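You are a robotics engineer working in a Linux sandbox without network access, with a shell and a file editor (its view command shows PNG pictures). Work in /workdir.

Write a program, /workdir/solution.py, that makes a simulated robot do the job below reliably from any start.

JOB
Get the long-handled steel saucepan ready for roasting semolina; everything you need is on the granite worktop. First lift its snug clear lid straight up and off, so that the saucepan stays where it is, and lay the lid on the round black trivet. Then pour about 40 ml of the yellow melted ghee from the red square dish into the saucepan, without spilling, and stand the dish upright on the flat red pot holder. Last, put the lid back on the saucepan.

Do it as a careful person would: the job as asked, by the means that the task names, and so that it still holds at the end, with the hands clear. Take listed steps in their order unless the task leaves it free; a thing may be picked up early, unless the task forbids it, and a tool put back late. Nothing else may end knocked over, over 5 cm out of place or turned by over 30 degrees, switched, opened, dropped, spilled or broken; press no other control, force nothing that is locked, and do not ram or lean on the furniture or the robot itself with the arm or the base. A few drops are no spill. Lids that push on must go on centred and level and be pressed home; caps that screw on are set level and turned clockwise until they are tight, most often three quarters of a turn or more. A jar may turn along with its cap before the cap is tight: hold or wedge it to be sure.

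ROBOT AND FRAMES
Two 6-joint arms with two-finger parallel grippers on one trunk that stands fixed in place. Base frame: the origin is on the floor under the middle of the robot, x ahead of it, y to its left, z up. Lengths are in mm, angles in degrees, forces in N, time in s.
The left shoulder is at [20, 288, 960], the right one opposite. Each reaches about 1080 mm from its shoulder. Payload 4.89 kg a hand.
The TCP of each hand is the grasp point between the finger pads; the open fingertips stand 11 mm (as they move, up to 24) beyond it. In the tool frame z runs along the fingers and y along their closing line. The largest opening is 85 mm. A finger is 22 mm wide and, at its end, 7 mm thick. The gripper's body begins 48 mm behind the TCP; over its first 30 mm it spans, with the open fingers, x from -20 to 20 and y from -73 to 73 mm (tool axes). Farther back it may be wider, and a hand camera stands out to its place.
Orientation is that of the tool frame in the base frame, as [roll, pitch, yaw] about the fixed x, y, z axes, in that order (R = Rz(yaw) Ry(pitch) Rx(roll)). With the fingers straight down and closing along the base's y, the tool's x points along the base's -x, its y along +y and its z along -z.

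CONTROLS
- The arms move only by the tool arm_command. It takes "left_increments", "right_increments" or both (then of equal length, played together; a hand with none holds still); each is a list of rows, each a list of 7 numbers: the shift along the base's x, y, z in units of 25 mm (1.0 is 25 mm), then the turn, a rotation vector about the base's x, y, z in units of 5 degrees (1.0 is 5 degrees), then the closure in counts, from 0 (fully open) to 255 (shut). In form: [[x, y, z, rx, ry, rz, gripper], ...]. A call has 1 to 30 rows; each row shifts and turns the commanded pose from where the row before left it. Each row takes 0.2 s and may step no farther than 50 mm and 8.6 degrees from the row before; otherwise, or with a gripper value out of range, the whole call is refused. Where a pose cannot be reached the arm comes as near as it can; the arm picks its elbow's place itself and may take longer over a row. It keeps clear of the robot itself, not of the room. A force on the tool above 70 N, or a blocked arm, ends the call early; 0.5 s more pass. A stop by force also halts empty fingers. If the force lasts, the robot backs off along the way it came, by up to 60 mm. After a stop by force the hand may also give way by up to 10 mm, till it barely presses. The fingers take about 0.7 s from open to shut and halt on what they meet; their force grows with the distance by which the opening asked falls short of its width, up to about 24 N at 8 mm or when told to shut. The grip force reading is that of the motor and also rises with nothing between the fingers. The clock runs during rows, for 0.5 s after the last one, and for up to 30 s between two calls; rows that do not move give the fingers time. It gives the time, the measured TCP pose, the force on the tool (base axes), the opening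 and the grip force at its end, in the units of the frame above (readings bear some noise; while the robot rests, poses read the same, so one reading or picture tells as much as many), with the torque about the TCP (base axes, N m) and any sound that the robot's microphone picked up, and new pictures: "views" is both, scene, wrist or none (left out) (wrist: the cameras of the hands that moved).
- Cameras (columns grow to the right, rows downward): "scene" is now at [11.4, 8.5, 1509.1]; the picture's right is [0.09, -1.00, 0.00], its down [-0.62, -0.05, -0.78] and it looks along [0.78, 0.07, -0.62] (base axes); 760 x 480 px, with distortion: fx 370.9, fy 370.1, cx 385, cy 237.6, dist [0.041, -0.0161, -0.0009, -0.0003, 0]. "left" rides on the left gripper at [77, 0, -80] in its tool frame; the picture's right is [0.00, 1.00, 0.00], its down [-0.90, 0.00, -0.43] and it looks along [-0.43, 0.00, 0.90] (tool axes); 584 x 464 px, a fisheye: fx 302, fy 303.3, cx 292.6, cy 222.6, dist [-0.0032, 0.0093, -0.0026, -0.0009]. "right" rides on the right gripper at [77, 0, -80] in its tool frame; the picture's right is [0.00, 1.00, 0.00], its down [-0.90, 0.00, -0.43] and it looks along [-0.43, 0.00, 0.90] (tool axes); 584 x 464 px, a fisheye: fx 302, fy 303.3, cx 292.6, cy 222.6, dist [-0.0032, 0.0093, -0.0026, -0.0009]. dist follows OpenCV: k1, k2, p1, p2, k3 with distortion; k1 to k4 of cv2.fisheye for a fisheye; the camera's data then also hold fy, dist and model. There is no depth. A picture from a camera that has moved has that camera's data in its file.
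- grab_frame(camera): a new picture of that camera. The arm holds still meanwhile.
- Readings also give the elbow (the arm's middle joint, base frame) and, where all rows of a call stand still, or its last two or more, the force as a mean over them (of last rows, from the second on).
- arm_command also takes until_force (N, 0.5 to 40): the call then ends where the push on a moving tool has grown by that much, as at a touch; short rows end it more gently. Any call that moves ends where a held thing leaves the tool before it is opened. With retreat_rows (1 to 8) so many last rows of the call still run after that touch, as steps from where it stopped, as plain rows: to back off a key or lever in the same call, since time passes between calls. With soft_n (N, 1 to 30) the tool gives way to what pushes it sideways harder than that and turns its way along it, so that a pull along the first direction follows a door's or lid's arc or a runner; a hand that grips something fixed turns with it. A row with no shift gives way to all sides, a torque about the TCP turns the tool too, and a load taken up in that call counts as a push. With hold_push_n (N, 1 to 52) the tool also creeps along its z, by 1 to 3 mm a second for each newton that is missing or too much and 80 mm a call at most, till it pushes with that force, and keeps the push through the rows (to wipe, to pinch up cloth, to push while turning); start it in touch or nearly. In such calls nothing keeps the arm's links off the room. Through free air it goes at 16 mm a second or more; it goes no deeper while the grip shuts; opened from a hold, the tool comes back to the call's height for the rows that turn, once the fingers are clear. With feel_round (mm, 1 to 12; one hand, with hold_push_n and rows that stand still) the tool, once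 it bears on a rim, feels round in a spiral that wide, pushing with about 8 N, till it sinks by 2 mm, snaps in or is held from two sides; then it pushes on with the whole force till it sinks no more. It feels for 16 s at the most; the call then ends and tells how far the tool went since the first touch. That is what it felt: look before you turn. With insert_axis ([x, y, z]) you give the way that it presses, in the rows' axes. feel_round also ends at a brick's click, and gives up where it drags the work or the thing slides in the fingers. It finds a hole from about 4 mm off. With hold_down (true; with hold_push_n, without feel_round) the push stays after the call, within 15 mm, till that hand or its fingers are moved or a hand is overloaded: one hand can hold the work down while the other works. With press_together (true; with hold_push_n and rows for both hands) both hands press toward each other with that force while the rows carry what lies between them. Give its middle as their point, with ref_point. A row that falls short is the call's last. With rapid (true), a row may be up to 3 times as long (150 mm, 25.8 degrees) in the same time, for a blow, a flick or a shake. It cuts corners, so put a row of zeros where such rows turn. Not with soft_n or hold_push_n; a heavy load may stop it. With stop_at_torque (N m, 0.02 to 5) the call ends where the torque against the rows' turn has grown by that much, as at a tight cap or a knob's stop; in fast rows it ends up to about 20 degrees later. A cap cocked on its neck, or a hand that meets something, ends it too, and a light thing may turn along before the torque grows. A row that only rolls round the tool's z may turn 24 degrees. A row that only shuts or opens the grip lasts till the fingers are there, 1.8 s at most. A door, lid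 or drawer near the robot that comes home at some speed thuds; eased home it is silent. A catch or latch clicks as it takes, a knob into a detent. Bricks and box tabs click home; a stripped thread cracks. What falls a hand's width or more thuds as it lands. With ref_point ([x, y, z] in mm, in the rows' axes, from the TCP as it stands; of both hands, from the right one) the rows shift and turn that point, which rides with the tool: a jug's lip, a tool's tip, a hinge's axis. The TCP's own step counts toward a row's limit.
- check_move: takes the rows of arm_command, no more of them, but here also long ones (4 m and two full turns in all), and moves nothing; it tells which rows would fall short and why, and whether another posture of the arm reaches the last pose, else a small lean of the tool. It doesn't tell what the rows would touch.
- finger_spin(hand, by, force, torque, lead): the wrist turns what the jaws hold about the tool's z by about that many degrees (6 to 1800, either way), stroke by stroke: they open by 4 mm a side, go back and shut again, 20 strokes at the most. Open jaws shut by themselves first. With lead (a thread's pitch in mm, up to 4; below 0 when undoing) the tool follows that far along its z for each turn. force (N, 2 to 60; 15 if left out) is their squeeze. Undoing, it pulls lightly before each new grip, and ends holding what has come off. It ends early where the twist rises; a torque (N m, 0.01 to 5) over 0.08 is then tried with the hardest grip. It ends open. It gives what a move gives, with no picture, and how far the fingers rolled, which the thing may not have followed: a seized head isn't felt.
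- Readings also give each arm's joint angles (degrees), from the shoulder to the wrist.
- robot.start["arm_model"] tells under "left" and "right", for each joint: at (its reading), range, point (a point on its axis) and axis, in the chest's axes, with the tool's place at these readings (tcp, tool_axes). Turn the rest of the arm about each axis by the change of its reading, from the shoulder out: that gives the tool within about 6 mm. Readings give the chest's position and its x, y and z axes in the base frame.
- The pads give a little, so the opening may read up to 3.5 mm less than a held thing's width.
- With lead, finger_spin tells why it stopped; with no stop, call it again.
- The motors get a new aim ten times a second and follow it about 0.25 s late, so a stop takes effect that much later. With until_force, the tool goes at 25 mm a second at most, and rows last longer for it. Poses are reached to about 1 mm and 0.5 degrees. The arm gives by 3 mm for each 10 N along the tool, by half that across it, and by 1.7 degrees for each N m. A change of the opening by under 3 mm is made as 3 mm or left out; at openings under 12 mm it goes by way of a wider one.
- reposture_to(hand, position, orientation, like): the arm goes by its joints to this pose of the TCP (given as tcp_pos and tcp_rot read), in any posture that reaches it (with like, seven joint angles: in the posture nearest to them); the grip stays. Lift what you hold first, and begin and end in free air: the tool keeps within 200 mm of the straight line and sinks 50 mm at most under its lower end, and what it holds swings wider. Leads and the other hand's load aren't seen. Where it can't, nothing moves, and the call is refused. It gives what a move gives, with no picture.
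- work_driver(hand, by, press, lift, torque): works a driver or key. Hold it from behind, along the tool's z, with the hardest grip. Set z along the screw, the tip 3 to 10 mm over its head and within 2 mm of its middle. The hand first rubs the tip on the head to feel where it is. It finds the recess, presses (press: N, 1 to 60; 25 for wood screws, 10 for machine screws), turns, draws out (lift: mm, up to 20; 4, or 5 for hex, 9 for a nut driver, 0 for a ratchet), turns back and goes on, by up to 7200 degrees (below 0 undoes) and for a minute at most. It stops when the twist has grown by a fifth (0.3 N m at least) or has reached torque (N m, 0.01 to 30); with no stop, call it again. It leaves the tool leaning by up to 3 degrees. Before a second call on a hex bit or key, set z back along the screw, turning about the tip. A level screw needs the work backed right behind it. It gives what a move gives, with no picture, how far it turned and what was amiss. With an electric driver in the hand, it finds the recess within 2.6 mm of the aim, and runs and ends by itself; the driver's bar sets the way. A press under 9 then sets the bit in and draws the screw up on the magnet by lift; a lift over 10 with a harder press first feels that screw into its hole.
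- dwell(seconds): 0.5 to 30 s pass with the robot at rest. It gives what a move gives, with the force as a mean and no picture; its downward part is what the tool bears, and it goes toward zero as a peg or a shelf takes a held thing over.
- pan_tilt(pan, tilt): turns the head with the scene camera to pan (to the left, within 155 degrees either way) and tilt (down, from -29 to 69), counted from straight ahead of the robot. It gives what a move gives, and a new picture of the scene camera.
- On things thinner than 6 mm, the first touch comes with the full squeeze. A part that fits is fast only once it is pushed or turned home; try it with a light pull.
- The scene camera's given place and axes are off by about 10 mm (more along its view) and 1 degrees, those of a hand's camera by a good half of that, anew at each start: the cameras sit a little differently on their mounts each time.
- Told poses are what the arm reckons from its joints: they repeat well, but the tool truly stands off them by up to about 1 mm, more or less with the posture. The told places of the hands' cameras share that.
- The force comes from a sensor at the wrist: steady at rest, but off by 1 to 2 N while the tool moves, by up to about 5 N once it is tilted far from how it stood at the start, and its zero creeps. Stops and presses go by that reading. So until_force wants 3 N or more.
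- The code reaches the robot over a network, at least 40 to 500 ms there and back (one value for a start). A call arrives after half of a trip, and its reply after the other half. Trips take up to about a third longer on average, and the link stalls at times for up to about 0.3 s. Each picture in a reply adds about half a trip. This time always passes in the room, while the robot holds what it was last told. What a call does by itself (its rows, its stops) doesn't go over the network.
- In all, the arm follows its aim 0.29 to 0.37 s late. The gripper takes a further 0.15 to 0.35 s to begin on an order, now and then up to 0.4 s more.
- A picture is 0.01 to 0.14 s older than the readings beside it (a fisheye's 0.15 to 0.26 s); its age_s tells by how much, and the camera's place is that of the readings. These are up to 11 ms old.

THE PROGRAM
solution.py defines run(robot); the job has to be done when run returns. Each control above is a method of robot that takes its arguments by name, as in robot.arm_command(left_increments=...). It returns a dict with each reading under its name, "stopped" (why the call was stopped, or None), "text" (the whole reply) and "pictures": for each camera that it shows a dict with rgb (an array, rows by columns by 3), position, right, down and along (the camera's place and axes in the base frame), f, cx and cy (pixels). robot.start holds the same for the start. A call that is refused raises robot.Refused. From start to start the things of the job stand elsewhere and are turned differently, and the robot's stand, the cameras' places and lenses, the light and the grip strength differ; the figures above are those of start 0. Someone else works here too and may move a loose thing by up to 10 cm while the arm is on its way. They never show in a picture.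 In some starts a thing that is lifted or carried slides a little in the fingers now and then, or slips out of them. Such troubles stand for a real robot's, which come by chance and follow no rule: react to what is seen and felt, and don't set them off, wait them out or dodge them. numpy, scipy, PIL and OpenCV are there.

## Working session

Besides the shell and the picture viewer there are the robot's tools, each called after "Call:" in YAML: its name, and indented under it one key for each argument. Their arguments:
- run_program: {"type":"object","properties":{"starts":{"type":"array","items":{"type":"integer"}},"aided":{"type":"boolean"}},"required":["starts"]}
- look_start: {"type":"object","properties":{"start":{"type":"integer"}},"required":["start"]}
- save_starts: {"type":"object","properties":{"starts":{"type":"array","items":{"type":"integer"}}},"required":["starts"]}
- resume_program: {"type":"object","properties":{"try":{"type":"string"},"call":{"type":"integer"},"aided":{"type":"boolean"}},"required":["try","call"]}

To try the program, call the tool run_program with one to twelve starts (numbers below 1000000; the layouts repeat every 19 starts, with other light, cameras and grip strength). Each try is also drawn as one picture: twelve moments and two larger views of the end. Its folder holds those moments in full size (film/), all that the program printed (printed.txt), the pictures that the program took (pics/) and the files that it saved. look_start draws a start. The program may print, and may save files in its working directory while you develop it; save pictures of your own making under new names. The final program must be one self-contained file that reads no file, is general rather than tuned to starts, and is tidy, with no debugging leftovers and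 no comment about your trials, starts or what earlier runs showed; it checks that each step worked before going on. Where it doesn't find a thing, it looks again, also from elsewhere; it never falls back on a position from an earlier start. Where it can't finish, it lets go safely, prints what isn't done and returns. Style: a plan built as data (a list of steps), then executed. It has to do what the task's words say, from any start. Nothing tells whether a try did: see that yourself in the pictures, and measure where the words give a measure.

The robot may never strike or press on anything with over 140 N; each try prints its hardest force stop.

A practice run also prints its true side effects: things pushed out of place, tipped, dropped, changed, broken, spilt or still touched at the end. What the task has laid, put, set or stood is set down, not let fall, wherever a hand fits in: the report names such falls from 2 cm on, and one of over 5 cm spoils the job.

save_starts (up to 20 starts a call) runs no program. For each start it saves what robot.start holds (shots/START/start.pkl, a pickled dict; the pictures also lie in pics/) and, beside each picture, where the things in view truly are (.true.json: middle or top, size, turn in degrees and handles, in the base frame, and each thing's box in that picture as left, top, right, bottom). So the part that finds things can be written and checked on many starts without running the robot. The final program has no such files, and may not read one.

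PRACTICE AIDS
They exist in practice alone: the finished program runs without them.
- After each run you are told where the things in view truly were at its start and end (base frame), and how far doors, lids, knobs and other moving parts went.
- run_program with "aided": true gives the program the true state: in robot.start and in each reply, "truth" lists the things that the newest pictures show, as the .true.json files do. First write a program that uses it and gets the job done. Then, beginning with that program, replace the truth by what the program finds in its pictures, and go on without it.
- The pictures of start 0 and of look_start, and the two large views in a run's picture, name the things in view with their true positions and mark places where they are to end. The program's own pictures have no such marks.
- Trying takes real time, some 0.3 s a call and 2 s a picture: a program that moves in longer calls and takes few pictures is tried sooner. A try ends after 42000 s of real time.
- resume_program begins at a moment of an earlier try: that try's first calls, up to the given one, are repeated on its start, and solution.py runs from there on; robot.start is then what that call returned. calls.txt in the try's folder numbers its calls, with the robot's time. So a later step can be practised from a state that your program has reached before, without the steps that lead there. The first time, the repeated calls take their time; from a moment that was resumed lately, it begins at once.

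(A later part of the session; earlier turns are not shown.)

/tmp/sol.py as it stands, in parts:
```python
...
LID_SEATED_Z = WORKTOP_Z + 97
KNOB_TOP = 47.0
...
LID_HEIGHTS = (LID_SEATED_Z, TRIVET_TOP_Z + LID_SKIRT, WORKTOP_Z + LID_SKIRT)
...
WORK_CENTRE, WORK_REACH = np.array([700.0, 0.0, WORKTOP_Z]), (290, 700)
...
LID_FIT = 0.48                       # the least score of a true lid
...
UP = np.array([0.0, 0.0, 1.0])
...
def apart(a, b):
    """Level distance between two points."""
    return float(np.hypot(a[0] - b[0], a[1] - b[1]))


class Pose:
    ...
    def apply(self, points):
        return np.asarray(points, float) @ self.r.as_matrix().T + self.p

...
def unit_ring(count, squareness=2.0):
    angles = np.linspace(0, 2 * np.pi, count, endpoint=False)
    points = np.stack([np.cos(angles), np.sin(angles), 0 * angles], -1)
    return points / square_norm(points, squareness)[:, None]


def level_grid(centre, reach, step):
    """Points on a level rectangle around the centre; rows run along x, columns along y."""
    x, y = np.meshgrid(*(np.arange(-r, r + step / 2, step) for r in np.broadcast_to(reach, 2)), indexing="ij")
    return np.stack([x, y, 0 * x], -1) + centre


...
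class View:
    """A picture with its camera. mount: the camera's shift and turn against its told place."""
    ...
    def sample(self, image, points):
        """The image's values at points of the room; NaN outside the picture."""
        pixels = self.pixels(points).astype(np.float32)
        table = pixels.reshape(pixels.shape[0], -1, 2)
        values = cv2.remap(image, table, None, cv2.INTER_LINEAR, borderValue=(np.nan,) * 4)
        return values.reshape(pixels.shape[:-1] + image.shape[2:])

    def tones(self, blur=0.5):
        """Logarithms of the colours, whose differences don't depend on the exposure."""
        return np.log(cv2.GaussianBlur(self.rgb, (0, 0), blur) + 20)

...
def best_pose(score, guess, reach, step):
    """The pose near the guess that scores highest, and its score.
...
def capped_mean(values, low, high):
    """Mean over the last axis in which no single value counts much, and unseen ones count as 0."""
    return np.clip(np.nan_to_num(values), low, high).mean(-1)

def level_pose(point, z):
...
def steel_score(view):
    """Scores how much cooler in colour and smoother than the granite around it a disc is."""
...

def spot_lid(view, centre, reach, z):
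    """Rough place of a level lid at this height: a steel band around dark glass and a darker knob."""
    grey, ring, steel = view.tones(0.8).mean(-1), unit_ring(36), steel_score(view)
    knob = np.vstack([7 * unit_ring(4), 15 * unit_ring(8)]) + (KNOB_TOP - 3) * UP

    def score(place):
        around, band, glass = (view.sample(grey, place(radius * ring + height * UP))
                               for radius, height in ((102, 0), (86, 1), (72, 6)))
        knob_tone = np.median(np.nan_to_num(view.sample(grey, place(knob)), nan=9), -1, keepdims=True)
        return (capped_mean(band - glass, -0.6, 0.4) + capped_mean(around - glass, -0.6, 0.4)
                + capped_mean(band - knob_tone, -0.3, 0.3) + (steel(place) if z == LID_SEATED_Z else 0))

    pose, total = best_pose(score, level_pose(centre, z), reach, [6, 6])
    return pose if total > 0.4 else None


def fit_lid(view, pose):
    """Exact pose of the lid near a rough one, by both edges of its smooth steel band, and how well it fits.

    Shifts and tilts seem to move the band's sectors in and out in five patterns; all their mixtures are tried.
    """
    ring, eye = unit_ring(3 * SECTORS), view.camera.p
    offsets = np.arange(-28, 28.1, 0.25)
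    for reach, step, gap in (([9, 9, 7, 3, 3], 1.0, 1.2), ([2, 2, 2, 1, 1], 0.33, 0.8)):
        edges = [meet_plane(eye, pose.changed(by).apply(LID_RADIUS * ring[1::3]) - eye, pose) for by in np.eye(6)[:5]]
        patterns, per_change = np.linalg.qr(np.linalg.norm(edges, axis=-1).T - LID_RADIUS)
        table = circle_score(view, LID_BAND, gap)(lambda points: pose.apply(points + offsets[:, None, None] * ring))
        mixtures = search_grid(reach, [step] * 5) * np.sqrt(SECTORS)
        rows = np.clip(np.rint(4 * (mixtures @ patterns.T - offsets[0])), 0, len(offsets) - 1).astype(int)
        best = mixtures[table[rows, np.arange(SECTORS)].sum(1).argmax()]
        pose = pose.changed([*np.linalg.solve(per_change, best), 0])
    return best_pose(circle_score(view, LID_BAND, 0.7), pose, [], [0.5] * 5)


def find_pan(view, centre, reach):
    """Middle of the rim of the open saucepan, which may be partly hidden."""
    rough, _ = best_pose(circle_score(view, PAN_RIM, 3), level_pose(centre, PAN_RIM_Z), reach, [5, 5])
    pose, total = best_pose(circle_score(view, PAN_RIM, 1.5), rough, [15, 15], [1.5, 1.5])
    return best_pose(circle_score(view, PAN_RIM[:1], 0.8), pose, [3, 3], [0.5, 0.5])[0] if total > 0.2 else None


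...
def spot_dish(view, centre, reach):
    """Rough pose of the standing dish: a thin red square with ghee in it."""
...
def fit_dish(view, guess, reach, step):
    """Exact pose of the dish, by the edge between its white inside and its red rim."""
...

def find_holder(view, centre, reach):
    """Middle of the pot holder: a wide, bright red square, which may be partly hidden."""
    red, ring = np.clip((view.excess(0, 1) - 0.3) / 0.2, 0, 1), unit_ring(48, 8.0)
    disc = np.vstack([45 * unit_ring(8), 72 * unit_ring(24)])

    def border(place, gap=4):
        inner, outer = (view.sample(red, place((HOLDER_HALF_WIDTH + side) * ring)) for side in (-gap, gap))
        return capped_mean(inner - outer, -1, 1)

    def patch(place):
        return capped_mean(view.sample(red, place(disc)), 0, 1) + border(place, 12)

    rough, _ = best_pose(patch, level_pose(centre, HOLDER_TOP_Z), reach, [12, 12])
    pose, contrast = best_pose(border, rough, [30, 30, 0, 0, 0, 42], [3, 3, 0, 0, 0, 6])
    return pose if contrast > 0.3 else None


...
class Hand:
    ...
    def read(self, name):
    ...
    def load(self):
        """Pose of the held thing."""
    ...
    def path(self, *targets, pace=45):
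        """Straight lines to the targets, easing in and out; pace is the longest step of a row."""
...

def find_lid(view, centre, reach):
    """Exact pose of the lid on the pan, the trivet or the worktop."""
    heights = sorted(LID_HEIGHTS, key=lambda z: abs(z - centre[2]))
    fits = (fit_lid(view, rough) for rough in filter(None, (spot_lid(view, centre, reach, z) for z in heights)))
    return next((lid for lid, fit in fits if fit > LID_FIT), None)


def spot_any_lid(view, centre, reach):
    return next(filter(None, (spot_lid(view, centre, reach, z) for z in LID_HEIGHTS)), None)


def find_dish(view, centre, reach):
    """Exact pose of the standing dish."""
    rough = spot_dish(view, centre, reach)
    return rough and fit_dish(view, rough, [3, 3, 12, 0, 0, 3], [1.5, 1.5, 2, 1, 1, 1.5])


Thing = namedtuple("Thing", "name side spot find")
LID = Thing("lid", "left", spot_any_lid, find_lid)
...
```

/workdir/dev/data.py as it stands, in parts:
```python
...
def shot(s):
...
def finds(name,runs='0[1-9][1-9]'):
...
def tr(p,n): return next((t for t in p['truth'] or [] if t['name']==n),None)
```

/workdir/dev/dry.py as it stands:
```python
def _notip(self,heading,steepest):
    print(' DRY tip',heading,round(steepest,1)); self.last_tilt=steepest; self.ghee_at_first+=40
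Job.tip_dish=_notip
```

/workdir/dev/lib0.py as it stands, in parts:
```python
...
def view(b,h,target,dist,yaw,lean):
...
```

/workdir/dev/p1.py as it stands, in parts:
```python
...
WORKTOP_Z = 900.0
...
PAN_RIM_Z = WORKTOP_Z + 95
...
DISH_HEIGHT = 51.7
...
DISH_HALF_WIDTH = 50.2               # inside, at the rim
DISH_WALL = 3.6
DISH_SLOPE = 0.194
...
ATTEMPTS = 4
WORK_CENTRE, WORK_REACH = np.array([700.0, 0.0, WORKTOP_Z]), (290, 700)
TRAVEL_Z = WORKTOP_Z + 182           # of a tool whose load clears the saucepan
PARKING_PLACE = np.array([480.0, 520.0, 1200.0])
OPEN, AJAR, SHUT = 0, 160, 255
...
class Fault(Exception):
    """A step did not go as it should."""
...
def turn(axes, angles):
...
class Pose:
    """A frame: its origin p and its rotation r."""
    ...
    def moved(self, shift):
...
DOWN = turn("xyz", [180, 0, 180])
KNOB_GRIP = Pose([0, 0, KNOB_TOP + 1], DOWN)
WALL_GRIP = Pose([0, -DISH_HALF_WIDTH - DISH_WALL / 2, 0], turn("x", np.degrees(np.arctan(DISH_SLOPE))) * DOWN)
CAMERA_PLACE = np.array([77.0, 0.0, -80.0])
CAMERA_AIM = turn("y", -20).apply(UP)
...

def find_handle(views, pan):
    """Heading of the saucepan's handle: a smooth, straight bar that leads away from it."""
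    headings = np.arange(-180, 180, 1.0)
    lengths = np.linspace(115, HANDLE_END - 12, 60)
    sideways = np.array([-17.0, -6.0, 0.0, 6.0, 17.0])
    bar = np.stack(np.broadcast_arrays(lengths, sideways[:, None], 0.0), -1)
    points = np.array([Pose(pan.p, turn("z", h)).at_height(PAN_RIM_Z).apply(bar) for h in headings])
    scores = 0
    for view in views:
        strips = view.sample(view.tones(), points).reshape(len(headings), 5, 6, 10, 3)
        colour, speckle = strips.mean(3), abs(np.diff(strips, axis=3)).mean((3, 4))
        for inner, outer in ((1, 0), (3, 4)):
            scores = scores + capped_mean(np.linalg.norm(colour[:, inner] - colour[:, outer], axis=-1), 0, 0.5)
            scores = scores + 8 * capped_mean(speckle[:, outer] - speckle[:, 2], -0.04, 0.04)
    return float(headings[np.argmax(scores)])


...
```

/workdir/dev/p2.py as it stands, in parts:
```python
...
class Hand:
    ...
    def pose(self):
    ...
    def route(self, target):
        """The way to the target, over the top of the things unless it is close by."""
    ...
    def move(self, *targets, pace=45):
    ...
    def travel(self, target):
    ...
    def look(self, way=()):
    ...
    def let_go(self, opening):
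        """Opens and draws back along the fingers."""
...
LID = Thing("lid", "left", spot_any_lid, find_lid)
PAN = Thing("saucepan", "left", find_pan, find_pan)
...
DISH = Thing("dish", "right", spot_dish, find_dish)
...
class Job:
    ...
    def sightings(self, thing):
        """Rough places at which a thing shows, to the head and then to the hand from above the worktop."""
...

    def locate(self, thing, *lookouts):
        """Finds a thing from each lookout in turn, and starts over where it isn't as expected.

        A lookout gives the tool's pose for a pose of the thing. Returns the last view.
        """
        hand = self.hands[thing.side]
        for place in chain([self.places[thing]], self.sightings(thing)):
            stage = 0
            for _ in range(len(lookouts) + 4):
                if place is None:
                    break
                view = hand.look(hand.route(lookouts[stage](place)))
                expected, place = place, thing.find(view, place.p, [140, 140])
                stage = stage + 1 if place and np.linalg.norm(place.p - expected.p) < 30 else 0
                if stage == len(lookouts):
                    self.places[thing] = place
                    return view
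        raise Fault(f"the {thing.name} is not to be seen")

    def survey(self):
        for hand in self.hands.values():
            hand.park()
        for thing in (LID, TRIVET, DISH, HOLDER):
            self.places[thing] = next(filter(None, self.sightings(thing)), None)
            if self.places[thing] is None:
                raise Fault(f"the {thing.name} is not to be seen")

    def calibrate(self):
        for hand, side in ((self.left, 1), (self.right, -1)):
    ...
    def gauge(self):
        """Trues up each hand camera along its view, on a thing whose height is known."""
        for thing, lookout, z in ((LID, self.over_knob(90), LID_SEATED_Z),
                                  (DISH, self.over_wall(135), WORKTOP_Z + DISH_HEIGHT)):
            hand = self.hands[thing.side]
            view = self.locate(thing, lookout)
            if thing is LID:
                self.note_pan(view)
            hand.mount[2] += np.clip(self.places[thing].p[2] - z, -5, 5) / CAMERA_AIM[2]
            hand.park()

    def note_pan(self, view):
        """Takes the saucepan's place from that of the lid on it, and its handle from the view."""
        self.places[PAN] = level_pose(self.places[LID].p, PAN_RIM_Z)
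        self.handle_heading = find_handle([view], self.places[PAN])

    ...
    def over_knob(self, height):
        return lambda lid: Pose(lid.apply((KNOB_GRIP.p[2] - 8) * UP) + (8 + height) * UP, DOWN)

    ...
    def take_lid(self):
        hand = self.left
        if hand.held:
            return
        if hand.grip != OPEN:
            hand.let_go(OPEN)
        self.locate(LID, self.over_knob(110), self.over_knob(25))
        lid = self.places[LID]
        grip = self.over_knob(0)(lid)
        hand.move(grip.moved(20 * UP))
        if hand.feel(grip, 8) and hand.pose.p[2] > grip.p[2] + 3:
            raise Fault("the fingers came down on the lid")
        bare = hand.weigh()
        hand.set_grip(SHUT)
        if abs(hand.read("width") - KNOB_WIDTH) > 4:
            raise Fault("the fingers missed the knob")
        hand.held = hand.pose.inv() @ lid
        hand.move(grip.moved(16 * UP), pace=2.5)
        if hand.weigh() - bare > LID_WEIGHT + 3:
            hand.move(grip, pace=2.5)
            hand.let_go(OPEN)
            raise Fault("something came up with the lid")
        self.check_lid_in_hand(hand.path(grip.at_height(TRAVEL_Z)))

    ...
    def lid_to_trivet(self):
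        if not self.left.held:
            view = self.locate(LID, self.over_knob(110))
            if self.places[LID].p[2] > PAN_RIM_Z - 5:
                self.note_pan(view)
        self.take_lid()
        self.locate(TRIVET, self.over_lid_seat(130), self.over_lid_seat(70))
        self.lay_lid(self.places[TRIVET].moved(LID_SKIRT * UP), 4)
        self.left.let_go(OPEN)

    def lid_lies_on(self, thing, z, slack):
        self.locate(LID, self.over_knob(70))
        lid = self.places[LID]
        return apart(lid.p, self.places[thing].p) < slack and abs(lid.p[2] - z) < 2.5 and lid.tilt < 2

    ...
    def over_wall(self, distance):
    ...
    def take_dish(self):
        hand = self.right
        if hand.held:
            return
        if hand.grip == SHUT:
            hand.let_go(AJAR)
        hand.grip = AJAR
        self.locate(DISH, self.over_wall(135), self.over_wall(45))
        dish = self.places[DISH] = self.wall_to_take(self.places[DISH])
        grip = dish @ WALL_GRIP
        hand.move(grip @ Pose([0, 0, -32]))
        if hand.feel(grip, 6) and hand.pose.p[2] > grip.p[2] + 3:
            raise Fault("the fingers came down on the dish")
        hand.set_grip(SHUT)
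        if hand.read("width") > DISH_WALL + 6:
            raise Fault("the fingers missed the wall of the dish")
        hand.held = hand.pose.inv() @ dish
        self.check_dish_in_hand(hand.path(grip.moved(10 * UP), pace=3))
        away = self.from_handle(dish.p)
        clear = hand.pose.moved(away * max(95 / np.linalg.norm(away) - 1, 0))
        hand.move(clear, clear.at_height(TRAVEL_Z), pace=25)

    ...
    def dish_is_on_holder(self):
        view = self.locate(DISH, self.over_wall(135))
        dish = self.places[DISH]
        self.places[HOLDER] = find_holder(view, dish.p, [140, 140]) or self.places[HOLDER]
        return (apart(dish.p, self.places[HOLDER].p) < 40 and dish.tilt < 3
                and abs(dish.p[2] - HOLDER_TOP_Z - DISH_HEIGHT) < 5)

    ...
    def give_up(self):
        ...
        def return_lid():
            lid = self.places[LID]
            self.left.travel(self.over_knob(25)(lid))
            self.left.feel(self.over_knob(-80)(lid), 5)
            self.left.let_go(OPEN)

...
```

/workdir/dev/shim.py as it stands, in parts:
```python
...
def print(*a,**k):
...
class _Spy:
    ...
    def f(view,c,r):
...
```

View /workdir/v.png

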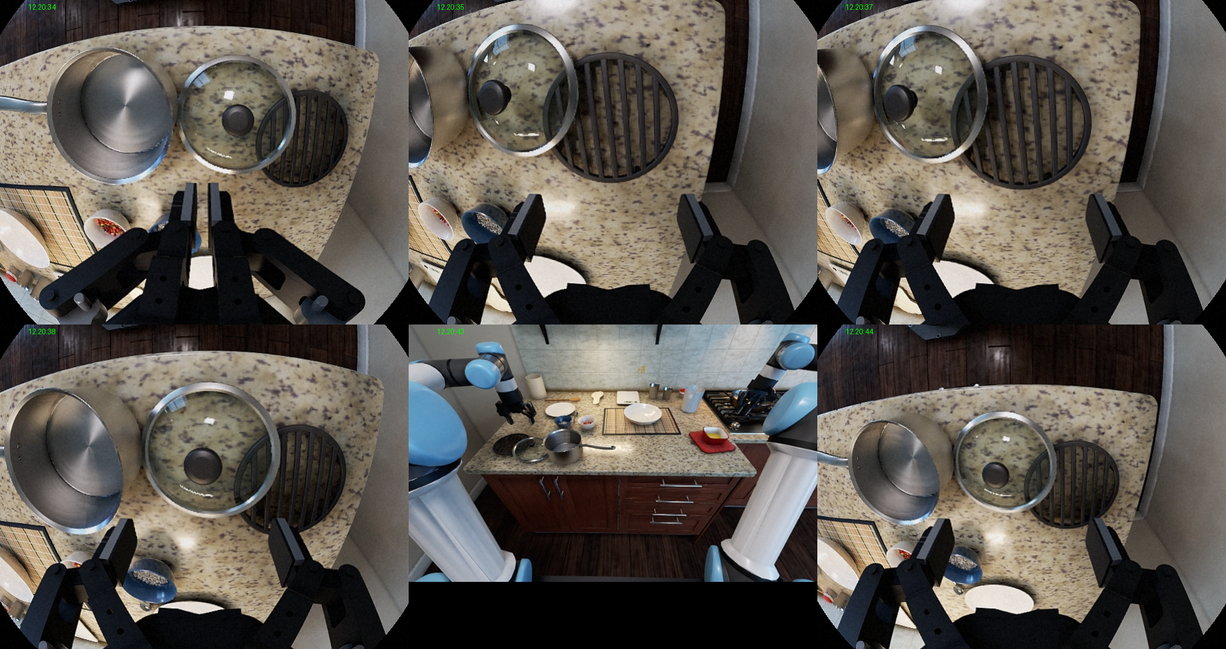

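```bash
cd /workdir; python - <<'E'
import re
s=open('dev/p1.py').read()
old=s[s.index('def spot_lid('):s.index('def fit_lid(')]
new='''def knob_score(view):
    """Scores how much darker than the lid's steel band the whole top of its knob is."""
    grey, band = view.tones(0.8).mean(-1), 86 * unit_ring(36) + UP
    top = np.vstack([5 * unit_ring(4), 12 * unit_ring(12)]) + (KNOB_TOP - 3) * UP

    def score(place):
        knob_tone = np.percentile(np.nan_to_num(view.sample(grey, place(top)), nan=9), 85, axis=-1, keepdims=True)
        return capped_mean(view.sample(grey, place(band)) - knob_tone, -0.6, 0.6)

    return score


def spot_lid(view, centre, reach, z):
    """Rough place of a lid at this height, and its score: a steel band around dark glass and a darker knob."""
    grey, ring, steel, knob = view.tones(0.8).mean(-1), unit_ring(36), steel_score(view), knob_score(view)

    def score(place):
        around, band, glass = (view.sample(grey, place(radius * ring + height * UP))
                               for radius, height in ((102, 0), (86, 1), (72, 6)))
        return (capped_mean(band - glass, -0.6, 0.4) + capped_mean(around - glass, -0.6, 0.4) + knob(place)
                + (steel(place) if z == LID_SEATED_Z else 0))

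    return best_pose(score, level_pose(centre, z), reach, [6, 6])


'''
open('dev/p1.py','w').write(s.replace(old,new))
E
cat dev/p1.py dev/p2.py > /tmp/sol.py
cat > t14.py <<'E'
import sys,time,re; sys.path.insert(0,'dev'); sys.path.insert(0,'/tmp')
from data import *
from sol import *
np.set_printoptions(precision=2,linewidth=200)
L=[('12.20',i) for i in (34,35,36,37,38,39,44,45,46,51,58,59,60,61)]+list(finds('find lid','012'))[::9]
for k,i in L:
    p=load(k,i); v=View(p,p['mount']); t=tr(p,'saucepan lid')
    c=np.array(t['centre'])-[0,0,18.3] if t else None
    g=np.array(p['state']['left_tcp_pos'])
    out=[]
    for z in LID_HEIGHTS:
        r,sc=spot_lid(v,g,[140,140],z); f,fs=fit_lid(v,r); ks=knob_score(v)(lambda q:f.apply(q[None]))[0]
        out.append(f"{sc:.2f} fit {fs:.2f} knob {ks:.2f} e {np.linalg.norm(f.p-c) if t else -1:5.1f} t{f.tilt:.0f}")
    print(k,i,t and (round(c[2]),t['tilt']),*out,sep=' | ')
E
python t14.py
```

```text
12.20 | 34 | (924, 10) | 0.97 fit 0.48 knob 0.13 e 183.1 t2 | 0.87 fit 0.73 knob 0.44 e   6.4 t8 | 0.59 fit 0.14 knob 0.21 e  81.5 t24
12.20 | 35 | (922, 8) | 0.88 fit 0.20 knob 0.31 e 134.6 t29 | 0.96 fit 0.68 knob -0.17 e 136.1 t1 | 0.85 fit 0.69 knob 0.41 e   1.4 t9
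12.20 | 36 | (922, 8) | 0.55 fit 0.23 knob 0.30 e 120.1 t4 | 1.16 fit 0.71 knob -0.11 e 136.9 t0 | 0.72 fit 0.70 knob 0.42 e   2.5 t8
12.20 | 37 | (922, 8) | 0.78 fit 0.30 knob -0.35 e 132.5 t21 | 0.96 fit 0.74 knob 0.40 e   2.6 t8 | 0.91 fit 0.74 knob 0.40 e   2.6 t8
12.20 | 38 | (922, 8) | 0.91 fit 0.20 knob 0.44 e 173.0 t4 | 1.07 fit 0.54 knob 0.07 e 137.9 t0 | 0.81 fit 0.39 knob -0.08 e 169.5 t12
12.20 | 39 | (922, 8) | 0.74 fit 0.13 knob -0.18 e 352.5 t7 | 0.96 fit 0.71 knob 0.40 e   2.8 t8 | 0.89 fit 0.72 knob 0.39 e   2.7 t8
12.20 | 44 | (922, 8) | 0.82 fit 0.17 knob 0.19 e 112.0 t5 | 1.07 fit 0.52 knob 0.11 e 137.6 t0 | 0.94 fit 0.52 knob 0.11 e 137.6 t0
12.20 | 45 | (922, 8) | 0.75 fit 0.13 knob -0.14 e 336.8 t3 | 0.95 fit 0.72 knob 0.40 e   2.7 t8 | 0.91 fit 0.72 knob 0.40 e   2.8 t8
12.20 | 46 | (922, 8) | 0.87 fit 0.20 knob 0.42 e 180.9 t5 | 1.08 fit 0.55 knob 0.07 e 137.7 t0 | 0.82 fit 0.40 knob 0.09 e 150.0 t4
12.20 | 51 | (922, 8) | 0.82 fit 0.27 knob 0.34 e 119.7 t12 | 0.95 fit 0.66 knob 0.41 e   3.1 t8 | 0.86 fit 0.52 knob 0.08 e 136.5 t1
12.20 | 58 | (922, 8) | 0.77 fit 0.57 knob -0.36 e 182.4 t1 | 0.75 fit 0.12 knob -0.20 e 258.3 t2 | 0.79 fit 0.10 knob 0.30 e 248.2 t10
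12.20 | 59 | (922, 8) | 1.05 fit 0.56 knob -0.19 e 182.0 t1 | 0.70 fit 0.23 knob 0.01 e 196.8 t25 | 0.71 fit 0.14 knob 0.30 e 250.3 t8
12.20 | 60 | (922, 8) | 0.77 fit 0.32 knob 0.48 e 214.5 t17 | 0.74 fit 0.13 knob -0.21 e 246.7 t11 | 0.79 fit 0.13 knob -0.08 e 247.5 t12
12.20 | 61 | (922, 8) | 1.04 fit 0.57 knob -0.18 e 182.8 t0 | 0.69 fit 0.23 knob -0.27 e 192.2 t32 | 0.72 fit 0.12 knob 0.42 e 255.7 t5
12.10 | 12 | (997, 0) | 1.70 fit 0.70 knob 0.58 e   2.4 t0 | 0.67 fit 0.20 knob -0.15 e 104.5 t33 | 0.71 fit 0.13 knob 0.12 e 124.6 t16
12.11 | 14 | (997, 0) | 1.63 fit 0.70 knob 0.58 e   0.7 t1 | 0.71 fit 0.19 knob -0.27 e  84.5 t21 | 0.68 fit 0.14 knob -0.12 e 109.3 t14
12.12 | 15 | (997, 0) | 1.72 fit 0.69 knob 0.59 e   0.4 t1 | 0.64 fit 0.17 knob -0.37 e  98.0 t21 | 0.65 fit 0.10 knob 0.33 e  89.5 t46
12.13 | 16 | (997, 0) | 1.46 fit 0.74 knob 0.51 e   0.5 t0 | 0.64 fit 0.23 knob 0.21 e  82.2 t13 | 0.69 fit 0.16 knob 0.33 e  94.2 t19
12.14 | 17 | (997, 0) | 1.27 fit 0.71 knob 0.55 e   1.5 t1 | 0.60 fit 0.19 knob 0.13 e  71.5 t11 | 0.66 fit 0.12 knob 0.00 e 181.6 t8
12.15 | 22 | (929, 0) | 0.81 fit 0.11 knob -0.16 e 197.3 t4 | 1.39 fit 0.74 knob 0.58 e   3.0 t1 | 0.98 fit 0.74 knob 0.58 e   3.0 t1
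12.16 | 31 | (929, 0) | 0.88 fit 0.17 knob 0.53 e 151.4 t4 | 1.39 fit 0.72 knob 0.56 e   1.1 t1 | 1.23 fit 0.72 knob 0.56 e   1.1 t2
12.17 | 32 | (929, 0) | 0.78 fit 0.19 knob -0.17 e  93.7 t6 | 1.20 fit 0.68 knob 0.49 e   1.8 t0 | 0.90 fit 0.63 knob 0.37 e   1.4 t3
12.18 | 34 | (929, 0) | 0.91 fit 0.29 knob -0.18 e  67.5 t22 | 1.39 fit 0.72 knob 0.58 e   1.6 t0 | 1.30 fit 0.72 knob 0.58 e   1.6 t1
12.20 | 32 | (929, 0) | 0.77 fit 0.21 knob 0.03 e  84.7 t6 | 1.27 fit 0.69 knob 0.54 e   1.2 t0 | 1.09 fit 0.61 knob 0.35 e   0.8 t4
12.20 | 44 | (922, 8) | 0.82 fit 0.17 knob 0.19 e 112.0 t5 | 1.07 fit 0.52 knob 0.11 e 137.6 t0 | 0.94 fit 0.52 knob 0.11 e 137.6 t0
12.20 | 54 | (922, 8) | 0.76 fit 0.29 knob -0.35 e 132.5 t21 | 0.96 fit 0.72 knob 0.41 e   2.7 t8 | 0.88 fit 0.72 knob 0.41 e   2.7 t8
12.21 | 15 | (997, 0) | 1.70 fit 0.65 knob 0.57 e   0.6 t0 | 0.70 fit 0.17 knob 0.06 e 108.2 t22 | 0.69 fit 0.16 knob 0.39 e 107.4 t18
12.26 | 16 | (997, 0) | 1.47 fit 0.72 knob 0.48 e   1.1 t0 | 0.65 fit 0.23 knob 0.26 e  87.1 t17 | 0.73 fit 0.14 knob 0.34 e 127.4 t16
```

```bash
cd /workdir; cat > t15.py <<'E'
import sys,time,re; sys.path.insert(0,'dev'); sys.path.insert(0,'/tmp')
from data import *
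import sol
from sol import *
np.set_printoptions(precision=2,linewidth=200)
def mk(w,sm):
  def spot(view, centre, reach, z):
    grey, ring, steel, knob = view.tones(0.8).mean(-1), unit_ring(36), steel_score(view), knob_score(view)
    top = np.vstack([5 * unit_ring(4), 12 * unit_ring(12)]) + (KNOB_TOP - 3) * UP
    def score(place):
        around, band, glass = (view.sample(grey, place(radius * ring + height * UP))
                               for radius, height in ((102, 0), (86, 1), (72, 6)))
        return (capped_mean(band - glass, -0.6, 0.4) + capped_mean(around - glass, -0.6, 0.4) + w*knob(place)
                - sm*np.minimum(np.nan_to_num(view.sample(grey,place(top)).std(-1),nan=1),0.2) + (steel(place) if z == LID_SEATED_Z else 0))
    return best_pose(score, level_pose(centre, z), reach, [6, 6])
  return spot
L=[('12.20',i) for i in (34,35,36,37,38,39,43,44,45,46,50,51,57)]+list(finds('find lid','012'))[::19]
for w,sm in ((1,0),(2,0),(1,3),(2,3)):
  sp=mk(w,sm); print('w',w,sm)
  o=[]
  for k,i in L:
    p=load(k,i); v=View(p,p['mount']); t=tr(p,'saucepan lid')
    c=np.array(t['centre'])-[0,0,18.3]
    g,R=(WORK_CENTRE,WORK_REACH) if p['cam']=='scene' else (np.array(p['state']['left_tcp_pos']),[140,140])
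    o.append(f"{i}:"+','.join(f"{'+' if apart(r.p,c)<(60 if p['cam']=='scene' else 25) else '-'}{sc:.1f}" for z in LID_HEIGHTS for r,sc in [sp(v,g,R,z)]))
  print(*o)
  o=[]
  for s in range(19):
    d,th=shot(s); v=View(d['pictures']['scene']); r,sc=sp(v,WORK_CENTRE,WORK_REACH,LID_SEATED_Z); o.append(f"{apart(r.p,th['saucepan lid']['centre']):.0f}/{sc:.1f}")
  print(*o)
E
python t15.py
```

```text
w 1 0
34:-1.0,+0.9,-0.6 35:-0.9,-1.0,+0.9 36:-0.5,-1.2,+0.7 37:-0.8,+1.0,+0.9 38:-0.9,-1.1,-0.8 39:-0.7,+1.0,+0.9 43:+1.0,-0.9,-1.0 44:-0.8,-1.1,-0.9 45:-0.8,+1.0,+0.9 46:-0.9,-1.1,-0.8 50:-1.0,-0.8,-0.8 51:-0.8,+0.9,-0.9 57:-0.8,-0.9,-1.0 12:+1.7,-0.7,-0.7 16:+1.5,-0.7,-0.7 33:-0.9,+1.4,+1.3 12:+1.7,-0.8,-0.8 14:+1.7,-0.7,-0.7 49:-0.8,+1.0,+0.9 12:+1.7,-0.7,-0.7
397/1.0 12/1.2 241/0.9 8/0.9 278/1.1 450/1.0 183/1.0 261/1.0 45/0.9 256/1.1 22/1.0 18/0.9 403/0.9 18/1.0 56/0.9 313/0.8 421/0.9 9/0.9 363/0.8
w 2 0
34:-1.5,+1.3,-1.0 35:-1.5,-1.3,-1.3 36:-1.0,-1.6,-1.3 37:-1.3,+1.5,+1.4 38:-1.4,+1.5,-1.2 39:-1.2,+1.5,+1.3 43:+1.5,-1.4,-1.5 44:-1.3,-1.5,-1.4 45:-1.2,+1.5,-1.3 46:-1.4,+1.5,-1.3 50:-1.4,-1.2,-1.2 51:-1.4,-1.5,-1.3 57:-1.2,-1.4,-1.4 12:+2.3,-1.2,-1.2 16:+2.1,-1.2,-1.1 33:-1.4,+2.0,+1.8 12:+2.2,-1.3,-1.2 14:+2.3,-1.2,-1.2 49:-1.2,+1.5,+1.4 12:+2.3,-1.0,-1.1
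397/1.6 12/1.8 241/1.4 361/1.4 278/1.7 450/1.5 341/1.4 261/1.5 426/1.4 257/1.6 452/1.6 92/1.2 403/1.4 430/1.6 418/1.2 90/1.3 421/1.5 333/1.3 363/1.4
w 1 3
34:-0.6,+0.4,-0.3 35:-0.6,-0.6,-0.5 36:-0.4,-0.7,-0.6 37:-0.6,+0.6,-0.3 38:-0.7,-0.6,-0.6 39:-0.6,+0.6,-0.3 43:-0.7,-0.8,-0.8 44:-0.4,-0.7,-0.7 45:-0.6,+0.6,-0.3 46:-0.6,-0.6,-0.6 50:+0.7,-0.6,-0.6 51:-0.4,-0.7,-0.5 57:-0.7,-0.8,-0.8 12:+1.4,-0.5,-0.5 16:+0.9,-0.6,-0.6 33:-0.6,+1.1,+1.1 12:+1.4,-0.5,-0.5 14:+1.4,-0.4,-0.5 49:-0.6,+0.7,-0.4 12:+1.5,-0.5,-0.5
577/0.7 9/0.7 527/0.5 522/0.6 105/0.5 453/0.7 544/0.6 477/0.6 117/0.7 588/0.6 99/0.7 580/0.6 599/0.6 859/0.6 596/0.6 98/0.6 371/0.6 516/0.7 635/0.6
w 2 3
34:-1.1,+0.9,-0.6 35:-1.1,-1.2,-1.1 36:-0.9,-1.1,-1.0 37:-1.1,+1.2,-0.9 38:-1.2,-1.2,-1.1 39:-1.0,+1.1,-0.9 43:-1.1,-1.3,-1.3 44:-1.0,-1.2,-1.1 45:-1.1,+1.2,-0.8 46:-1.1,-1.1,-1.1 50:+1.2,-1.0,-1.0 51:-1.0,-1.0,-0.9 57:-1.1,-1.3,-1.3 12:+2.0,-1.1,-0.9 16:+1.5,-1.1,-1.1 33:-1.1,+1.7,-1.4 12:+2.0,-1.0,-0.9 14:+2.0,-0.9,-1.0 49:-1.1,+1.2,-0.9 12:+2.1,-0.9,-0.9
478/1.1 9/1.3 444/1.0 644/1.1 612/1.1 452/1.2 496/1.2 477/1.2 471/1.0 572/1.1 452/1.3 580/1.1 361/1.0 416/1.1 596/1.0 156/0.9 371/1.1 599/1.1 335/1.1
```

```bash
cd /workdir; python - <<'E'
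s=open('dev/p1.py').read()
old=s[s.index('def knob_score('):s.index('def fit_lid(')]
new='''def spot_lid_at(view, centre, reach, z):
    """Rough place and score of a lid at this height: a steel band around dark glass and a darker knob."""
    grey, ring, steel = view.tones(0.8).mean(-1), unit_ring(36), steel_score(view)
    knob = np.vstack([7 * unit_ring(4), 15 * unit_ring(8)]) + (KNOB_TOP - 3) * UP

    def score(place):
        around, band, glass = (view.sample(grey, place(radius * ring + height * UP))
                               for radius, height in ((102, 0), (86, 1), (72, 6)))
        knob_tone = np.median(np.nan_to_num(view.sample(grey, place(knob)), nan=9), -1, keepdims=True)
        return (capped_mean(band - glass, -0.6, 0.4) + capped_mean(around - glass, -0.6, 0.4)
                + capped_mean(band - knob_tone, -0.3, 0.3) + (steel(place) if z == LID_SEATED_Z else 0))

    return best_pose(score, level_pose(centre, z), reach, [6, 6])


def spot_lid(view, centre, reach):
    """Rough place of the lid on the pan, the trivet or the worktop."""
    spots = (spot_lid_at(view, centre, reach, z) for z in LID_HEIGHTS)
    return next((pose for pose, total in spots if total > 0.4), None)


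def has_knob(view, lid):
    """Whether the whole top of the knob shows darker than the steel band, as on no other round thing."""
    grey = view.tones(0.8).mean(-1)
    top = view.sample(grey, lid.apply(level_grid((KNOB_TOP - 3) * UP, 9, 3)))
    band = view.sample(grey, lid.apply(86 * unit_ring(36)[None] + UP))
    return np.median(np.nan_to_num(band)) - np.percentile(np.nan_to_num(top, nan=9), 90) > 0.25


'''
s=s.replace(old,new)
s=s.replace('''def find_pan(view''','''def find_lid(view, centre, reach):
    """Exact pose of the lid: where it is expected, or else at one of the likeliest spots around."""
    def candidates():
        part = np.divide(reach, 3)
        yield spot_lid_at(view, centre, part, min(LID_HEIGHTS, key=lambda z: abs(z - centre[2])))
        middles = level_grid(centre, 2 * part[0], 2 * part[0]).reshape(-1, 3)
        spots = [spot_lid_at(view, middle, part, z) for middle, z in product(middles, LID_HEIGHTS)]
        yield from sorted(spots, key=lambda spot: -spot[1])[:10]

    fits = (fit_lid(view, rough) for rough, _ in candidates())
    return next((lid for lid, fit in fits if fit > LID_FIT and has_knob(view, lid)), None)


def find_pan(view''')
s=s.replace('''def find_holder(view''','''def find_dish(view, centre, reach):
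    """Exact pose of the standing dish."""
    rough = spot_dish(view, centre, reach)
    return rough and fit_dish(view, rough, [3, 3, 12, 0, 0, 3], [1.5, 1.5, 2, 1, 1, 1.5])


def find_holder(view''')
open('dev/p1.py','w').write(s)
s=open('dev/p2.py').read()
old=s[s.index('def find_lid('):s.index('Thing = namedtuple')]
s=s.replace(old,'').replace('spot_any_lid','spot_lid')
open('dev/p2.py','w').write(s)
E
cat dev/p1.py dev/p2.py > /tmp/sol.py
cat > t14.py <<'E'
import sys,time,re; sys.path.insert(0,'dev'); sys.path.insert(0,'/tmp')
from data import *
from sol import *
np.set_printoptions(precision=1,linewidth=200)
rng=np.random.default_rng(1)
L=[('12.20',i) for i in (34,35,36,37,38,39,44,45,46,51,58,59,60,61)]+list(finds('find lid','01[12]'))[::5]
for k,i in L:
    p=load(k,i); v=View(p,p['mount']); t=tr(p,'saucepan lid')
    c=np.array(t['centre'])-[0,0,18.3] if t else None
    out=[]
    for g in (np.array([*p['state']['left_tcp_pos'][:2],997.]), c+[*rng.uniform(-75,75,2),0], c+[3,3,0]):
        t0=time.process_time(); f=find_lid(v,g,[140,140])
        out.append(f"{f and round(float(np.linalg.norm(f.p-c)),1)} t{f and round(f.tilt)} {time.process_time()-t0:.1f}s")
    print(k,i,t and (round(c[2]),t['tilt']),*out,sep=' | ')
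E
python t14.py
```

```text
12.20 | 34 | (924, 10) | 6.4 t8 3.1s | 6.4 t8 5.9s | 6.4 t8 0.6s
12.20 | 35 | (922, 8) | 2.0 t8 2.8s | 2.1 t8 2.9s | 2.2 t8 0.5s
12.20 | 36 | (922, 8) | 2.9 t8 3.2s | 2.7 t8 0.8s | 2.5 t8 0.7s
12.20 | 37 | (922, 8) | 2.4 t8 2.8s | 2.7 t8 0.6s | 2.7 t8 0.5s
12.20 | 38 | (922, 8) | 3.4 t8 4.3s | 3.4 t8 3.0s | 3.5 t8 0.6s
12.20 | 39 | (922, 8) | 2.4 t8 3.4s | 2.4 t8 0.7s | 2.5 t8 0.6s
12.20 | 44 | (922, 8) | 3.2 t8 3.2s | 3.2 t8 0.5s | 3.3 t8 0.6s
12.20 | 45 | (922, 8) | 2.7 t8 3.0s | 2.7 t8 0.5s | 2.8 t8 0.6s
12.20 | 46 | (922, 8) | 3.3 t8 4.2s | 3.1 t8 0.7s | 3.3 t8 0.9s
12.20 | 51 | (922, 8) | 3.3 t8 2.8s | 3.3 t8 0.6s | 3.3 t8 0.6s
12.20 | 58 | (922, 8) | None tNone 7.1s | 3.2 t8 0.5s | 3.8 t9 0.5s
12.20 | 59 | (922, 8) | None tNone 7.8s | 4.2 t8 2.5s | 4.0 t8 0.7s
12.20 | 60 | (922, 8) | None tNone 7.8s | 3.4 t9 4.4s | 3.4 t9 0.6s
12.20 | 61 | (922, 8) | None tNone 8.1s | 3.5 t8 0.6s | 3.7 t9 0.6s
11.1 | 12 | (997, 0) | 3.0 t0 0.5s | 3.1 t0 0.6s | 3.1 t0 0.7s
11.1 | 33 | (929, 0) | 1.2 t1 2.3s | 1.1 t1 0.5s | 1.1 t0 0.7s
11.2 | 15 | (997, 0) | 0.7 t0 0.6s | 0.7 t0 0.8s | 0.8 t0 0.9s
11.3 | 15 | (997, 0) | 0.4 t1 0.7s | 0.4 t1 0.6s | 0.4 t1 0.6s
11.3 | 37 | (997, 0) | 0.8 t0 0.6s | 0.7 t0 0.5s | 0.9 t0 0.6s
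11.4 | 21 | (929, 0) | 1.8 t1 2.4s | 1.8 t1 0.8s | 1.7 t1 0.6s
11.5 | 14 | (997, 0) | 1.3 t2 0.6s | 1.0 t1 0.6s | 1.2 t1 0.7s
11.5 | 40 | (929, 0) | 1.3 t0 2.4s | 1.4 t0 0.9s | 1.2 t1 0.7s
11.6 | 17 | (997, 0) | 0.5 t1 0.6s | 0.4 t0 0.6s | 0.3 t0 0.6s
11.6 | 40 | (997, 0) | 0.6 t0 0.6s | 0.5 t0 0.7s | 0.6 t0 0.7s
11.8 | 17 | (997, 0) | 0.5 t0 0.6s | 0.6 t0 0.9s | 0.6 t0 0.6s
11.9 | 12 | (997, 0) | 1.3 t0 0.6s | 1.1 t0 0.6s | 1.4 t0 0.7s
11.9 | 31 | (929, 0) | 0.7 t0 2.4s | 0.7 t1 0.6s | 0.8 t0 0.7s
12.10 | 15 | (997, 0) | 0.3 t0 0.8s | 0.3 t0 0.6s | 0.3 t0 0.5s
12.10 | 38 | (997, 0) | 0.5 t0 0.6s | 0.4 t0 0.6s | 0.4 t0 0.6s
12.11 | 21 | (929, 0) | 1.4 t1 2.2s | 1.4 t0 2.5s | 1.4 t0 0.7s
12.12 | 14 | (997, 0) | 0.7 t1 0.6s | 0.8 t1 2.5s | 0.8 t1 0.7s
12.12 | 32 | (929, 0) | 1.0 t0 2.5s | 1.0 t0 0.7s | 1.1 t0 0.7s
12.13 | 16 | (997, 0) | 0.4 t0 0.7s | 0.6 t0 0.7s | 0.4 t0 0.6s
12.14 | 12 | (997, 0) | 4.9 t1 0.6s | 4.7 t1 0.5s | 4.9 t1 0.6s
12.14 | 23 | (929, 0) | 0.9 t1 2.5s | 1.1 t1 0.5s | 0.9 t1 0.8s
12.15 | 14 | (997, 0) | 2.7 t0 0.6s | 2.7 t0 0.6s | 2.8 t0 0.6s
12.15 | 33 | (929, 0) | 2.9 t0 2.5s | 2.9 t0 0.7s | 2.9 t0 0.6s
12.16 | 16 | (997, 0) | 1.0 t0 0.6s | 1.1 t0 2.3s | 1.1 t0 0.6s
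12.17 | 12 | (997, 0) | 0.7 t0 0.6s | 0.8 t0 0.7s | 0.7 t0 0.6s
12.17 | 31 | (929, 0) | 1.7 t1 2.4s | 1.6 t1 0.7s | 1.7 t1 0.6s
12.18 | 15 | (997, 0) | 1.3 t1 0.6s | 1.3 t1 0.6s | 1.2 t1 0.7s
12.18 | 34 | (929, 0) | 1.6 t0 2.5s | 1.6 t1 0.5s | 1.6 t0 0.5s
12.20 | 15 | (997, 0) | 0.3 t0 0.6s | 0.3 t0 0.6s | 0.4 t0 0.7s
12.20 | 35 | (922, 8) | 2.0 t8 2.9s | 2.3 t8 0.6s | 2.2 t8 0.6s
12.20 | 40 | (922, 8) | 2.9 t8 4.1s | 2.8 t8 0.6s | 2.9 t8 0.5s
12.20 | 46 | (922, 8) | 3.3 t8 4.3s | 3.1 t8 0.5s | 3.3 t8 0.7s
12.20 | 52 | (922, 8) | 2.2 t8 2.8s | 2.3 t8 2.2s | 2.3 t8 0.5s
12.20 | 58 | (922, 8) | None tNone 7.7s | 3.3 t8 0.6s | 3.8 t9 0.6s
12.21 | 14 | (997, 0) | 0.6 t0 0.6s | 0.3 t1 0.6s | 0.5 t1 0.6s
12.21 | 35 | (929, 0) | 0.8 t0 2.6s | 0.8 t0 0.6s | 0.8 t0 0.6s
12.26 | 16 | (997, 0) | 1.1 t0 0.5s | 1.0 t0 0.8s | 1.1 t0 0.8s
```

```bash
cd /workdir; python - <<'E'
s=open('dev/p1.py').read()
s=s.replace("KNOB_GRIP = Pose([0, 0, KNOB_TOP + 1], DOWN)","KNOB_GRIP = Pose([0, 0, KNOB_TOP - 5], DOWN)")
s=s.replace('''WALL_GRIP = Pose([0, -DISH_HALF_WIDTH - DISH_WALL / 2, 0], turn("x", np.degrees(np.arctan(DISH_SLOPE))) * DOWN)''',
'''WALL_GRIP = Pose([0, -DISH_HALF_WIDTH - DISH_WALL / 2, 0],
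                 turn("x", np.degrees(np.arctan(DISH_SLOPE))) * DOWN) @ Pose([0, 0, 3])''')
s=s.replace('''def find_handle(views, pan):''','''def find_handle(view, pan):''')
s=s.replace('''    scores = 0
    for view in views:
        strips = view.sample(view.tones(), points).reshape(len(headings), 5, 6, 10, 3)
        colour, speckle = strips.mean(3), abs(np.diff(strips, axis=3)).mean((3, 4))
        for inner, outer in ((1, 0), (3, 4)):
            scores = scores + capped_mean(np.linalg.norm(colour[:, inner] - colour[:, outer], axis=-1), 0, 0.5)
            scores = scores + 8 * capped_mean(speckle[:, outer] - speckle[:, 2], -0.04, 0.04)
''','''    strips = view.sample(view.tones(), points).reshape(len(headings), 5, 6, 10, 3)
    colour, speckle = strips.mean(3), abs(np.diff(strips, axis=3)).mean((3, 4))
    scores = sum(capped_mean(np.linalg.norm(colour[:, inner] - colour[:, outer], axis=-1), 0, 0.5)
                 + 8 * capped_mean(speckle[:, outer] - speckle[:, 2], -0.04, 0.04) for inner, outer in ((1, 0), (3, 4)))
''')
s=s.replace('''WORK_CENTRE, WORK_REACH = np.array([700.0, 0.0, WORKTOP_Z]), (290, 700)
''','''WORK_CENTRE, WORK_REACH = np.array([700.0, 0.0, WORKTOP_Z]), (290, 700)
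NEARBY = (140, 140)                  # how far from its last place a thing is sought first
''')
s=s.replace("level_grid(centre, 2 * part[0], 2 * part[0])","level_grid(centre, 2 * part, 2 * part.min())")
open('dev/p1.py','w').write(s)

s=open('dev/p2.py').read()
old=s[s.index('    def locate(self'):s.index('    def survey(self')]
new='''    def locate(self, thing, *lookouts):
        """Finds a thing from each lookout in turn, and starts over where it isn't as expected.

        A lookout gives the tool's pose for a pose of the thing. Returns the view from the first one.
        """
        hand = self.hands[thing.side]
        for place in chain([self.places[thing]], self.sightings(thing)):
            views = []
            for _ in range(len(lookouts) + 4):
                if place is None:
                    break
                view = hand.look(hand.route(lookouts[len(views)](place)))
                expected, place = place, thing.find(view, place.p, NEARBY)
                views = views + [view] if place and np.linalg.norm(place.p - expected.p) < 30 else []
                if len(views) == len(lookouts):
                    self.places[thing] = place
                    return views[0]
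        raise Fault(f"the {thing.name} is not to be seen")

    def open_empty_hand(self, thing, opening, z):
        """Where the hand has lost or missed a thing, it is sought under the hand next."""
        hand = self.hands[thing.side]
        if hand.grip == SHUT:
            self.places[thing] = level_pose(hand.pose.p, z)
            hand.let_go(opening)
        hand.grip = opening

'''
s=s.replace(old,new)
s=s.replace("self.over_knob(90), LID_SEATED_Z)","self.over_knob(95), LID_SEATED_Z)")
s=s.replace("find_handle([view], self.places[PAN])","find_handle(view, self.places[PAN])")
s=s.replace('''        return lambda lid: Pose(lid.apply((KNOB_GRIP.p[2] - 8) * UP) + (8 + height) * UP, DOWN)''','''        return lambda lid: (lid @ KNOB_GRIP).moved(height * UP)''')
s=s.replace('''        if hand.grip != OPEN:
            hand.let_go(OPEN)
        self.locate(LID, self.over_knob(110), self.over_knob(25))
        lid = self.places[LID]
        grip = self.over_knob(0)(lid)
        hand.move(grip.moved(20 * UP))
''','''        self.open_empty_hand(LID, OPEN, LID_SEATED_Z)
        view = self.locate(LID, self.over_knob(115), self.over_knob(30))
        lid = self.places[LID]
        if lid.p[2] > PAN_RIM_Z - 5:
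            self.note_pan(view)
        grip = lid @ KNOB_GRIP
        hand.move(grip.moved(25 * UP))
''')
s=s.replace('''        if not self.left.held:
            view = self.locate(LID, self.over_knob(110))
            if self.places[LID].p[2] > PAN_RIM_Z - 5:
                self.note_pan(view)
        self.take_lid()
''','''        self.take_lid()
''')
s=s.replace("self.locate(LID, self.over_knob(70))","self.locate(LID, self.over_knob(75))")
s=s.replace('''        if hand.grip == SHUT:
            hand.let_go(AJAR)
        hand.grip = AJAR
''','''        self.open_empty_hand(DISH, AJAR, WORKTOP_Z + DISH_HEIGHT)
''')
s=s.replace("find_holder(view, dish.p, [140, 140])","find_holder(view, dish.p, NEARBY)")
s=s.replace("self.left.travel(self.over_knob(25)(lid))","self.left.travel(self.over_knob(30)(lid))")
s=s.replace("self.over_wall(135), self.over_wall(45))","self.over_wall(138), self.over_wall(48))").replace("self.over_wall(135)","self.over_wall(138)")
s=s.replace("hand.move(grip @ Pose([0, 0, -32]))","hand.move(grip @ Pose([0, 0, -35]))")
open('dev/p2.py','w').write(s)
E
grep -n "over_wall\|over_knob" dev/p2.py; cat dev/p1.py dev/p2.py dev/shim.py dev/dry.py > solution.py; python -c "import solution"
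```

```text
246:        for thing, lookout, z in ((LID, self.over_knob(95), LID_SEATED_Z),
247:                                  (DISH, self.over_wall(138), WORKTOP_Z + DISH_HEIGHT)):
262:    def over_knob(self, height):
274:        view = self.locate(LID, self.over_knob(115), self.over_knob(30))
324:        self.locate(LID, self.over_knob(75))
358:    def over_wall(self, distance):
366:        self.locate(DISH, self.over_wall(138), self.over_wall(48))
479:        view = self.locate(DISH, self.over_wall(138))
495:            self.left.travel(self.over_knob(30)(lid))
496:            self.left.feel(self.over_knob(-80)(lid), 5)
```

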